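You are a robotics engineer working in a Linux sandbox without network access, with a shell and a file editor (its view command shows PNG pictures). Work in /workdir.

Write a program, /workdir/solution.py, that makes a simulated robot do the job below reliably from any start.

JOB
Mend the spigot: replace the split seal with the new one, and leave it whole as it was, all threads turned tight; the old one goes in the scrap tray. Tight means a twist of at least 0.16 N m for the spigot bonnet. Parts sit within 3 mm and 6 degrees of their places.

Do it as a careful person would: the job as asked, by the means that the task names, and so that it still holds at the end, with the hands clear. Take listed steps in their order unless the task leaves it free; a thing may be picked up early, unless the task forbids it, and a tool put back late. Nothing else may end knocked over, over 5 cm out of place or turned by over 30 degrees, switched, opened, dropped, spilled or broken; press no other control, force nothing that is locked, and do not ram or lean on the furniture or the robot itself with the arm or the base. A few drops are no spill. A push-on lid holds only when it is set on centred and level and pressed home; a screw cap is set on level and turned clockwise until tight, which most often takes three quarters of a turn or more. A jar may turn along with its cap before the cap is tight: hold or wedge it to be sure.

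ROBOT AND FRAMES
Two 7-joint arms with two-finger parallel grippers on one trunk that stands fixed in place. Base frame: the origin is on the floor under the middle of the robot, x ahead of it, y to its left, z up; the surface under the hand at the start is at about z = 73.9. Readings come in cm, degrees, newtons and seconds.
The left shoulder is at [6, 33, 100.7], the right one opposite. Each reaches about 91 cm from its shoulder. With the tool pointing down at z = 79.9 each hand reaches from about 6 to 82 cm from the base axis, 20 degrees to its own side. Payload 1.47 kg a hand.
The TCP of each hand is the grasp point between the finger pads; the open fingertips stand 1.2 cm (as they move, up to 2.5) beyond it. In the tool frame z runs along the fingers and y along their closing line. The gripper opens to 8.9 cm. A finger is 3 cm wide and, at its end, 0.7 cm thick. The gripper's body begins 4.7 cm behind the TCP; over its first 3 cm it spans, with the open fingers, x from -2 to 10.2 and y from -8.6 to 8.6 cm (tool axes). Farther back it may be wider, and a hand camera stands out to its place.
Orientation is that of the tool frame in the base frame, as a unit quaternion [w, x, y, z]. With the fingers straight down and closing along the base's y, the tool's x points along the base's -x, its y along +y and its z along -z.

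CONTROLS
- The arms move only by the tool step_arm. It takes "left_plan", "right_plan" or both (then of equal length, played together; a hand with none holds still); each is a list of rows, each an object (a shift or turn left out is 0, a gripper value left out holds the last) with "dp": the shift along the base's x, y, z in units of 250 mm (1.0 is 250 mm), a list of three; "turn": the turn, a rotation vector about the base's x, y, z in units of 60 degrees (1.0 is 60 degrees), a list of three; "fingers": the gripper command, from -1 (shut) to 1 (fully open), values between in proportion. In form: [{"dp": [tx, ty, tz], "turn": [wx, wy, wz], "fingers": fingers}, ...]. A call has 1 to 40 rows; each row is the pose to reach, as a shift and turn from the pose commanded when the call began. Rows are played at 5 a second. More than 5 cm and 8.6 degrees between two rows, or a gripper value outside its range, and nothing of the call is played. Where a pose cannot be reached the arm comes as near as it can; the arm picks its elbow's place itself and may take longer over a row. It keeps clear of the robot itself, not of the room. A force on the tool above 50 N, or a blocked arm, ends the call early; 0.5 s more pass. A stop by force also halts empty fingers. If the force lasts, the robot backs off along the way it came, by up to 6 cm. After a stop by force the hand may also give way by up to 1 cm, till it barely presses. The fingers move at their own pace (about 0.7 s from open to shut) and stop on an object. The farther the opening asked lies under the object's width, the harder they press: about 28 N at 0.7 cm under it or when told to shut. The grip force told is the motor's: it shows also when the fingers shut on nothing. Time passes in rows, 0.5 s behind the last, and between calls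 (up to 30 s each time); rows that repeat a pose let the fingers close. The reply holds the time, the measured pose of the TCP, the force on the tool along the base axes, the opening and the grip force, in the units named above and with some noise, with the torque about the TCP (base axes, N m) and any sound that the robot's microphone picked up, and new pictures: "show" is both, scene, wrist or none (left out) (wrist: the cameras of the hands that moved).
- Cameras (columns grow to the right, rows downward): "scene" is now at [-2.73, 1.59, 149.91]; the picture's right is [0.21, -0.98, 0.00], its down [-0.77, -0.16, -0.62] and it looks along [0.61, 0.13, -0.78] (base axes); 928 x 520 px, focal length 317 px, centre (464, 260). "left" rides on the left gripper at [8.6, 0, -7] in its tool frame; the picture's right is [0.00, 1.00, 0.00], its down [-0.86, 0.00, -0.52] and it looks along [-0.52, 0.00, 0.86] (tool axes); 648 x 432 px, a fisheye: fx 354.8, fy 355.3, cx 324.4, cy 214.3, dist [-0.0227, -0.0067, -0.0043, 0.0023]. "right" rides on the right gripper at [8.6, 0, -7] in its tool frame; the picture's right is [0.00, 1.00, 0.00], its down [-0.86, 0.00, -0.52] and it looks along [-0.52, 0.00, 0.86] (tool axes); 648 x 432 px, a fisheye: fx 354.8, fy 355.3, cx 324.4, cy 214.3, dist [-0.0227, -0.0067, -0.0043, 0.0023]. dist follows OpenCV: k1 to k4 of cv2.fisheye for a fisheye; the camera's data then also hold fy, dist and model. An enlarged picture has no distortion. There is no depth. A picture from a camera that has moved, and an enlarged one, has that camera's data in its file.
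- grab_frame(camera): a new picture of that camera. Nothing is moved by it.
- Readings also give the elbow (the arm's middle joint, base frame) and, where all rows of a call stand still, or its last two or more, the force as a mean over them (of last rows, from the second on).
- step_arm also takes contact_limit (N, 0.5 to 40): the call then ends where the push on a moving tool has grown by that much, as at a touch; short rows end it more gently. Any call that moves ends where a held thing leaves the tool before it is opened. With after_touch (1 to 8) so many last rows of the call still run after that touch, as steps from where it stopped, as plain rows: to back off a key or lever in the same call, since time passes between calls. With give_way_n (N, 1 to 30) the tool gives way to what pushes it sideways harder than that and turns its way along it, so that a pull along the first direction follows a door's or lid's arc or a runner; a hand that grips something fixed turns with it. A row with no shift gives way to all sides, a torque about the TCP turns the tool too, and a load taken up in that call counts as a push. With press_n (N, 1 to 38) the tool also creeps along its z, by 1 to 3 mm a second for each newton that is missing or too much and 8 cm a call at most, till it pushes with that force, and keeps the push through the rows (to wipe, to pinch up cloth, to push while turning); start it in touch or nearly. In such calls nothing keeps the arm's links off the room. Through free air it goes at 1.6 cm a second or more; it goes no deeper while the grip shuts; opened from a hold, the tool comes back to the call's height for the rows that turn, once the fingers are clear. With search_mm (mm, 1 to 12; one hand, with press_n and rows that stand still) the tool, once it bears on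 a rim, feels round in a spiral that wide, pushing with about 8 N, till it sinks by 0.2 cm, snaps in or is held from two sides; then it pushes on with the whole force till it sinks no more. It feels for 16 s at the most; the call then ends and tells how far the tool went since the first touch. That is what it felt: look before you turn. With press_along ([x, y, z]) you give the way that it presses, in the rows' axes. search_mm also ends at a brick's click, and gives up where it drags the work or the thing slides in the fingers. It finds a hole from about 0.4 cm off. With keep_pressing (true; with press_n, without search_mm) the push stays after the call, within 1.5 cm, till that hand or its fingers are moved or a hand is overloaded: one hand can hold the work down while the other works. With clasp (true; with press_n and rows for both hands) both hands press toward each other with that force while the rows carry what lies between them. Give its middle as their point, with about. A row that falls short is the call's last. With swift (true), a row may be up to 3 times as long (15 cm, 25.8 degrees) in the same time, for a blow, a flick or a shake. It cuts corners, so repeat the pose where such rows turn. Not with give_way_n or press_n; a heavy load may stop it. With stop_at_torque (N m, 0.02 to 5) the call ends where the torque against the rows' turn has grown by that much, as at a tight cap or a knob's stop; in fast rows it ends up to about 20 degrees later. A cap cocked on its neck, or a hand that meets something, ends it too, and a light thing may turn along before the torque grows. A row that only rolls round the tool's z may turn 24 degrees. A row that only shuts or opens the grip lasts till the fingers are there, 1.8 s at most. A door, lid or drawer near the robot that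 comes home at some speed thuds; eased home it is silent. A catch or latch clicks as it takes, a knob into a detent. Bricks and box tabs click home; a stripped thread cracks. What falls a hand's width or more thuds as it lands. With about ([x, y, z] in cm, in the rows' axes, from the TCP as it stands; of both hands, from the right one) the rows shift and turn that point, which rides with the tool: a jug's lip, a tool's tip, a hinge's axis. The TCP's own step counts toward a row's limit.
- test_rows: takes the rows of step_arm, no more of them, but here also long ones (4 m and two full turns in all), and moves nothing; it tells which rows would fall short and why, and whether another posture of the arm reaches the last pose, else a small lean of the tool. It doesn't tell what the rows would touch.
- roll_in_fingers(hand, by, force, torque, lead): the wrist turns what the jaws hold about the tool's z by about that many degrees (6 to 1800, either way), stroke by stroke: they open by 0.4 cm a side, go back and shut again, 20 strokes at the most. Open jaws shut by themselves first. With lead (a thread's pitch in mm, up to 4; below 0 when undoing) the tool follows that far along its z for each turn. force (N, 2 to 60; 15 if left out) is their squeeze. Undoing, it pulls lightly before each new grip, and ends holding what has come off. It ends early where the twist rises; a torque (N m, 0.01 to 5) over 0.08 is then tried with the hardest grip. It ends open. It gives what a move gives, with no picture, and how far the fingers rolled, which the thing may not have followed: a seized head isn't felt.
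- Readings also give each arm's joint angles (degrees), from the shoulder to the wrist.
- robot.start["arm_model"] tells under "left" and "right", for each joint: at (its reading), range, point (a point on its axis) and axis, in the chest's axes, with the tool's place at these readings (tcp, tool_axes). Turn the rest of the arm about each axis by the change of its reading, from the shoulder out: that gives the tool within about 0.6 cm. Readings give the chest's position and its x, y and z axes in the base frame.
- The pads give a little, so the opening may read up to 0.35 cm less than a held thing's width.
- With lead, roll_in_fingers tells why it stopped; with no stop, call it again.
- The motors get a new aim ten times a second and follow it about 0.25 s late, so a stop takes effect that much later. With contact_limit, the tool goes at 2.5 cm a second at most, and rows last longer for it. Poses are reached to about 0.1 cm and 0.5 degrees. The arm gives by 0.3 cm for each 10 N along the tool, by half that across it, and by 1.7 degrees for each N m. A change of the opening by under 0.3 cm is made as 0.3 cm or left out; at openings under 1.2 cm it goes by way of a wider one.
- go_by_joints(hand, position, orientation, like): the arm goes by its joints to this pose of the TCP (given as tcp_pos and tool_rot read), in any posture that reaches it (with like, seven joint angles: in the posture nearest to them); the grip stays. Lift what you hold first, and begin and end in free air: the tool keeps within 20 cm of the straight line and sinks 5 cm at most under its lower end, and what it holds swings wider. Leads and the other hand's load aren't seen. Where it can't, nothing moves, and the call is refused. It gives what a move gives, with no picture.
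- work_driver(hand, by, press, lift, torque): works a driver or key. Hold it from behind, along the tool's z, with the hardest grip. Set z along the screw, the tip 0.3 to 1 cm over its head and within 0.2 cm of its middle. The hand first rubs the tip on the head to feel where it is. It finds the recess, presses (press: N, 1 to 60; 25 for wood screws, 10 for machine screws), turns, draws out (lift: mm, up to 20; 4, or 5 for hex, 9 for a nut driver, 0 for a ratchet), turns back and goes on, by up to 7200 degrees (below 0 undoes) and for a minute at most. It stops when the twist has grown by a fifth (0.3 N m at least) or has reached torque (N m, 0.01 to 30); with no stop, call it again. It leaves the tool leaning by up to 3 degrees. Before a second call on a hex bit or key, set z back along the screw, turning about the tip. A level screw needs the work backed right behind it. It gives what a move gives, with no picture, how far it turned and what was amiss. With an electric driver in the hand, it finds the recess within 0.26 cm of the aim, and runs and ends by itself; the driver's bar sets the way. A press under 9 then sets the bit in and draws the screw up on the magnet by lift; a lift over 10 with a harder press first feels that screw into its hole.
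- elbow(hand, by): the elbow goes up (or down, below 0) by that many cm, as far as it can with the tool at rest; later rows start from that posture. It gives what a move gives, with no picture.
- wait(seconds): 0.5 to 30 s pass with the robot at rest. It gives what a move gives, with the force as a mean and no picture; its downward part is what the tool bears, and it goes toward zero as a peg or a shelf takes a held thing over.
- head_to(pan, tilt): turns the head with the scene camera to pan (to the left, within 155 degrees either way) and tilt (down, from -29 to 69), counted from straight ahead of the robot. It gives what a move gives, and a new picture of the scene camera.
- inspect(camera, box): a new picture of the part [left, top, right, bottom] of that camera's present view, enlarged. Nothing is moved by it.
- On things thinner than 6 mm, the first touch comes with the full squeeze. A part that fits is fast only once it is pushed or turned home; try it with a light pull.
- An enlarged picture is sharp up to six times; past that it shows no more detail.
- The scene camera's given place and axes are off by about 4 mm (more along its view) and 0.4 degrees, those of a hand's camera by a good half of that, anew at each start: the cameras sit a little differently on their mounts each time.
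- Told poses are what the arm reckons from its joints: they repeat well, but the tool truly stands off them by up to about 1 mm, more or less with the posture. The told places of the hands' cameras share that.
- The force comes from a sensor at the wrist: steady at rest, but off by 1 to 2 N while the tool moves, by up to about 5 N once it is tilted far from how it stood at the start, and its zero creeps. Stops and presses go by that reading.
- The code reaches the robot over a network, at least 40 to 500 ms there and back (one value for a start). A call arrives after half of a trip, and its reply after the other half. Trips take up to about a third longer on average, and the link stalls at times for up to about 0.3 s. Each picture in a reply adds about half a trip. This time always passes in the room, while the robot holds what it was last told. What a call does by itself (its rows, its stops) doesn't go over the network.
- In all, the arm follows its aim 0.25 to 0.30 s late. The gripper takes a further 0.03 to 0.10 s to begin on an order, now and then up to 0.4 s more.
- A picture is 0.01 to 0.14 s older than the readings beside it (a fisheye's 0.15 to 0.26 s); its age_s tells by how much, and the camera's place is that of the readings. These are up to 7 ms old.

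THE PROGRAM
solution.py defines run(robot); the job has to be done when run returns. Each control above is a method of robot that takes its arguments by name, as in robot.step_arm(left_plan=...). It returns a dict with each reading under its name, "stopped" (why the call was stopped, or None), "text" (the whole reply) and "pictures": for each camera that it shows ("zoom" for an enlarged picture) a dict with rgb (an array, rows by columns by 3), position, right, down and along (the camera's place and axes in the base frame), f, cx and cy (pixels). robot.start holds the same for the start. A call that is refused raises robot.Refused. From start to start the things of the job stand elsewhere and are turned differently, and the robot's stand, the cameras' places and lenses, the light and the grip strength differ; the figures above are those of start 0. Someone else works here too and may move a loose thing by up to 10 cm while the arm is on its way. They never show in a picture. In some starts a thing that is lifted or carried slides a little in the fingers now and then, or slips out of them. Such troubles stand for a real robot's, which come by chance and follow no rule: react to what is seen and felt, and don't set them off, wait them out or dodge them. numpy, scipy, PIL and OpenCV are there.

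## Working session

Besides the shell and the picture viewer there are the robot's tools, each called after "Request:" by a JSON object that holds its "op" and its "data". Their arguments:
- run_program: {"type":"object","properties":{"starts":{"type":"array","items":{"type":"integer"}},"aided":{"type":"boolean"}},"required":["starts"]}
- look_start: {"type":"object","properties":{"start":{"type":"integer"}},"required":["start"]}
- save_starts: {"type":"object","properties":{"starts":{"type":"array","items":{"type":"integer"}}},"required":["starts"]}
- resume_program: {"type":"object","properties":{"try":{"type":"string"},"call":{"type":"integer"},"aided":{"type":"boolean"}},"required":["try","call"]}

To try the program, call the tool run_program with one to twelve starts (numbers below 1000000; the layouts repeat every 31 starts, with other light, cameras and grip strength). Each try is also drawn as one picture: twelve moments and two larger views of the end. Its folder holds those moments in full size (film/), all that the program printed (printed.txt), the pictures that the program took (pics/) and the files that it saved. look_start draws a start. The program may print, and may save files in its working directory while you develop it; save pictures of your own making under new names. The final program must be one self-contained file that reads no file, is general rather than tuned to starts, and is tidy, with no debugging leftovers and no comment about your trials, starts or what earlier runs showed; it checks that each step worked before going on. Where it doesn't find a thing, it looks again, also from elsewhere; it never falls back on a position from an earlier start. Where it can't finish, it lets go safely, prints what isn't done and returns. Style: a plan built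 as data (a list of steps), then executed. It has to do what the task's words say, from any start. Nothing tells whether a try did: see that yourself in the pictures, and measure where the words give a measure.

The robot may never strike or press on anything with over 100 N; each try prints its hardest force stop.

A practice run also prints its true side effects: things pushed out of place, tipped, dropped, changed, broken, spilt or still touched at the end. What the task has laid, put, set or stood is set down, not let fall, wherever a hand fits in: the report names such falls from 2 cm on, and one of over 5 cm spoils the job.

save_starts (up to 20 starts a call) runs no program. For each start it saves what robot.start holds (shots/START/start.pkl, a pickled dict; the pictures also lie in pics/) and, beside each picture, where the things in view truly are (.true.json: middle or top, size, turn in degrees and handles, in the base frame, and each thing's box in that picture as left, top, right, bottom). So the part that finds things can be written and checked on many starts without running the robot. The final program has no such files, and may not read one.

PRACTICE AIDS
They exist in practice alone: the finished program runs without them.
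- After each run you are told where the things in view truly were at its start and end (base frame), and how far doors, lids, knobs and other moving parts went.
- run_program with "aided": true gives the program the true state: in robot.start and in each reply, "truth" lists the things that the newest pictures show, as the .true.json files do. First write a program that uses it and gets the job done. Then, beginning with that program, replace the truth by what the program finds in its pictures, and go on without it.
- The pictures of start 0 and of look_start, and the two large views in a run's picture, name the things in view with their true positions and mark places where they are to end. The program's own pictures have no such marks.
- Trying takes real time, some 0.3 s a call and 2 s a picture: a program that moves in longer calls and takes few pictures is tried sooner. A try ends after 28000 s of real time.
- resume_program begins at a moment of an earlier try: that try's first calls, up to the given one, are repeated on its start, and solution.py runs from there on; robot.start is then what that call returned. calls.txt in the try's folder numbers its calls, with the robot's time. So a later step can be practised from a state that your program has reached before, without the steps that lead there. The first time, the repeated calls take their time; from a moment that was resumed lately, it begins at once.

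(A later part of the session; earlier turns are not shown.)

View /tmp/ends.png

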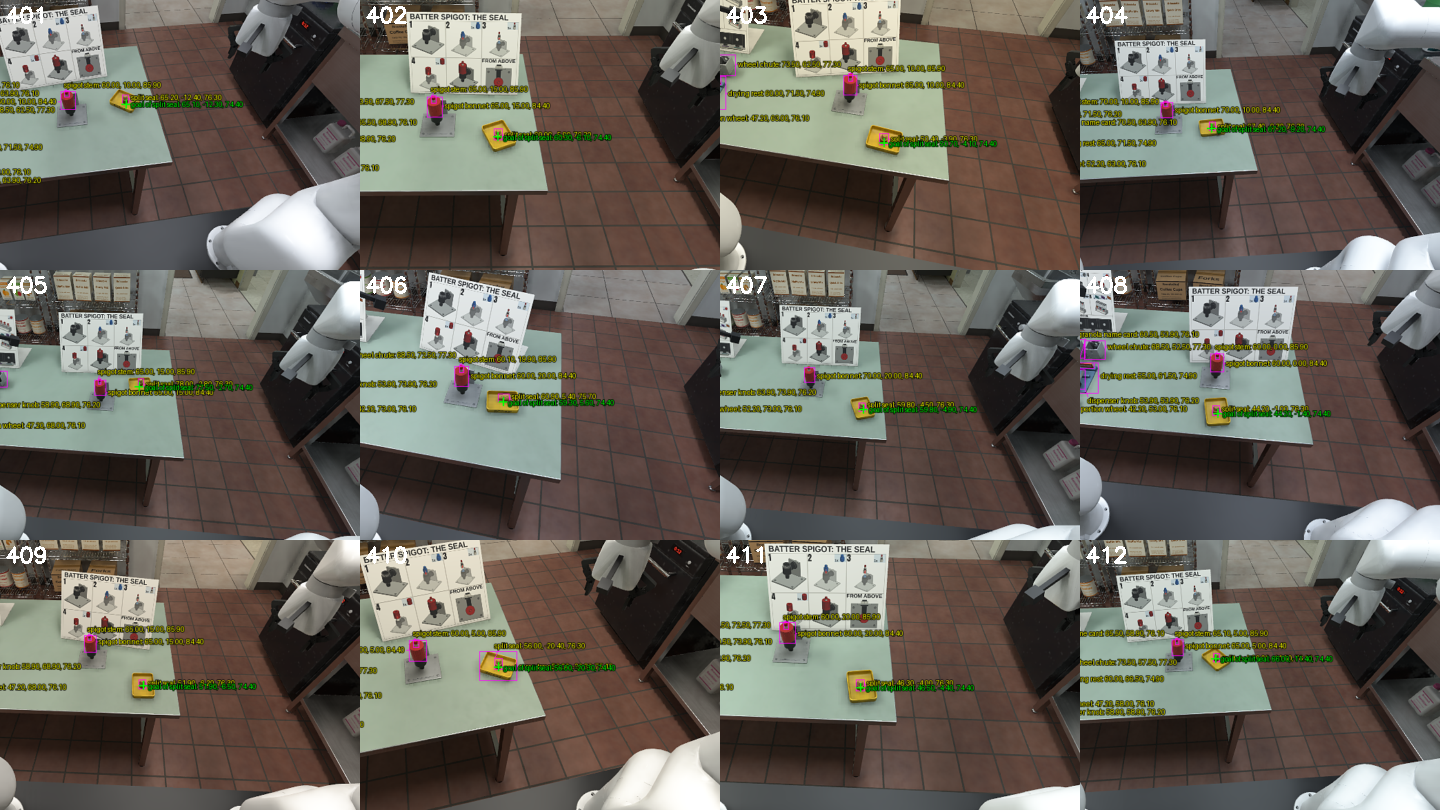

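View /workdir/runs/034_start406/film.png

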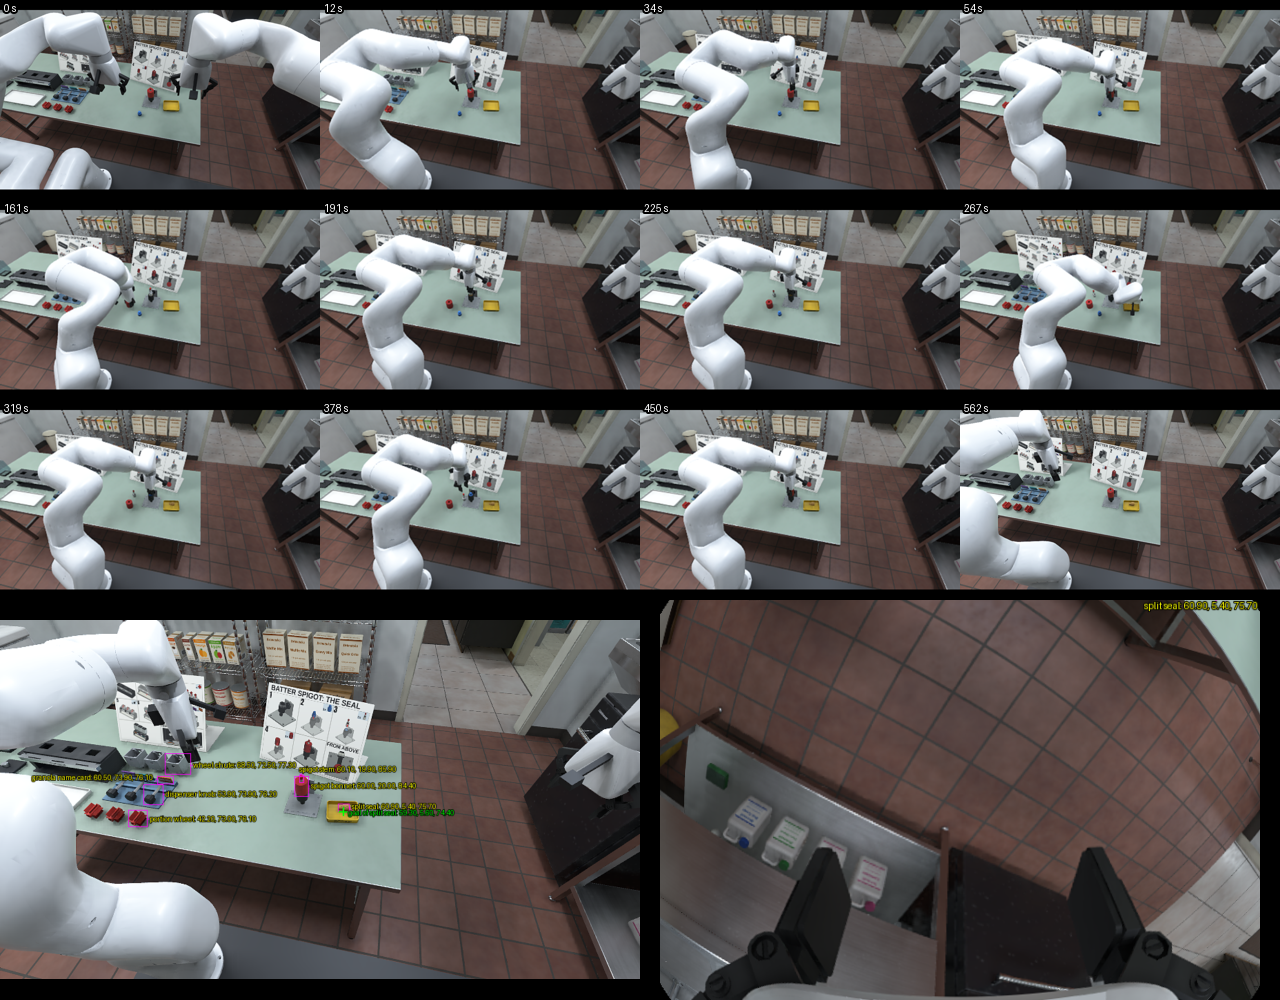

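```bash
cd /workdir; python - <<'E'
import cv2, numpy as np
t=[]
for n in (103,106,110,113,116,120):
    im=cv2.resize(cv2.imread(f'runs/034_start409/pics/{n}_left.png'),(432,288))
    cv2.putText(im,str(n),(5,22),0,0.7,(255,0,255),2); t.append(im)
cv2.imwrite('/tmp/a.png',np.vstack([np.hstack(t[:3]),np.hstack(t[3:])]))
E
```

```text
(no output)
```

View /tmp/a.png

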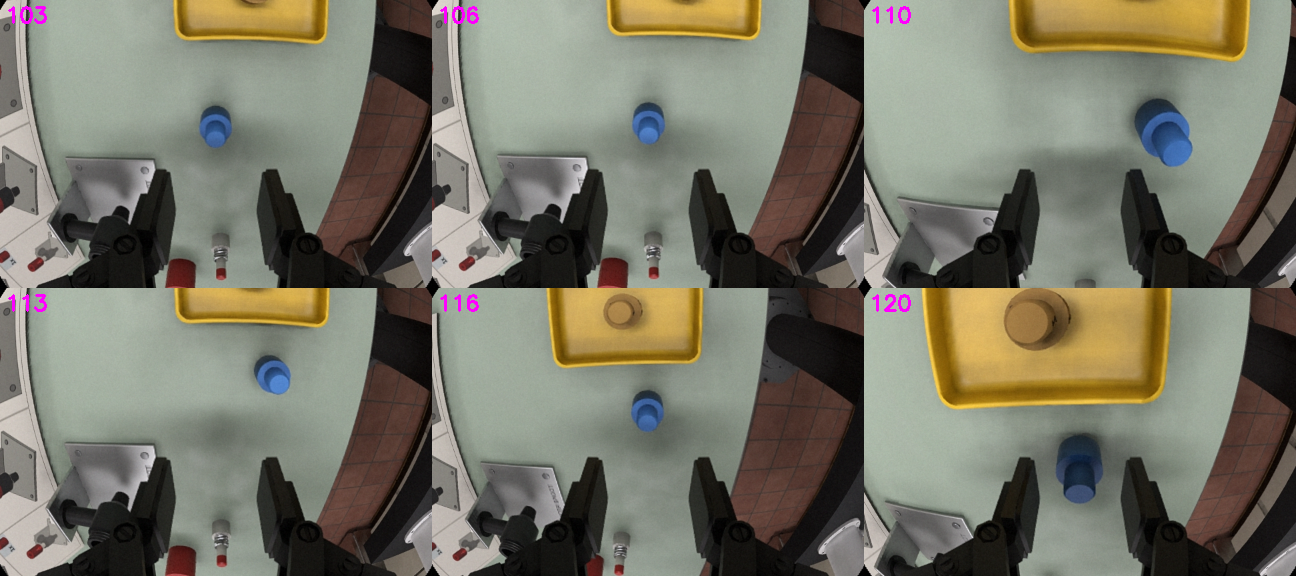

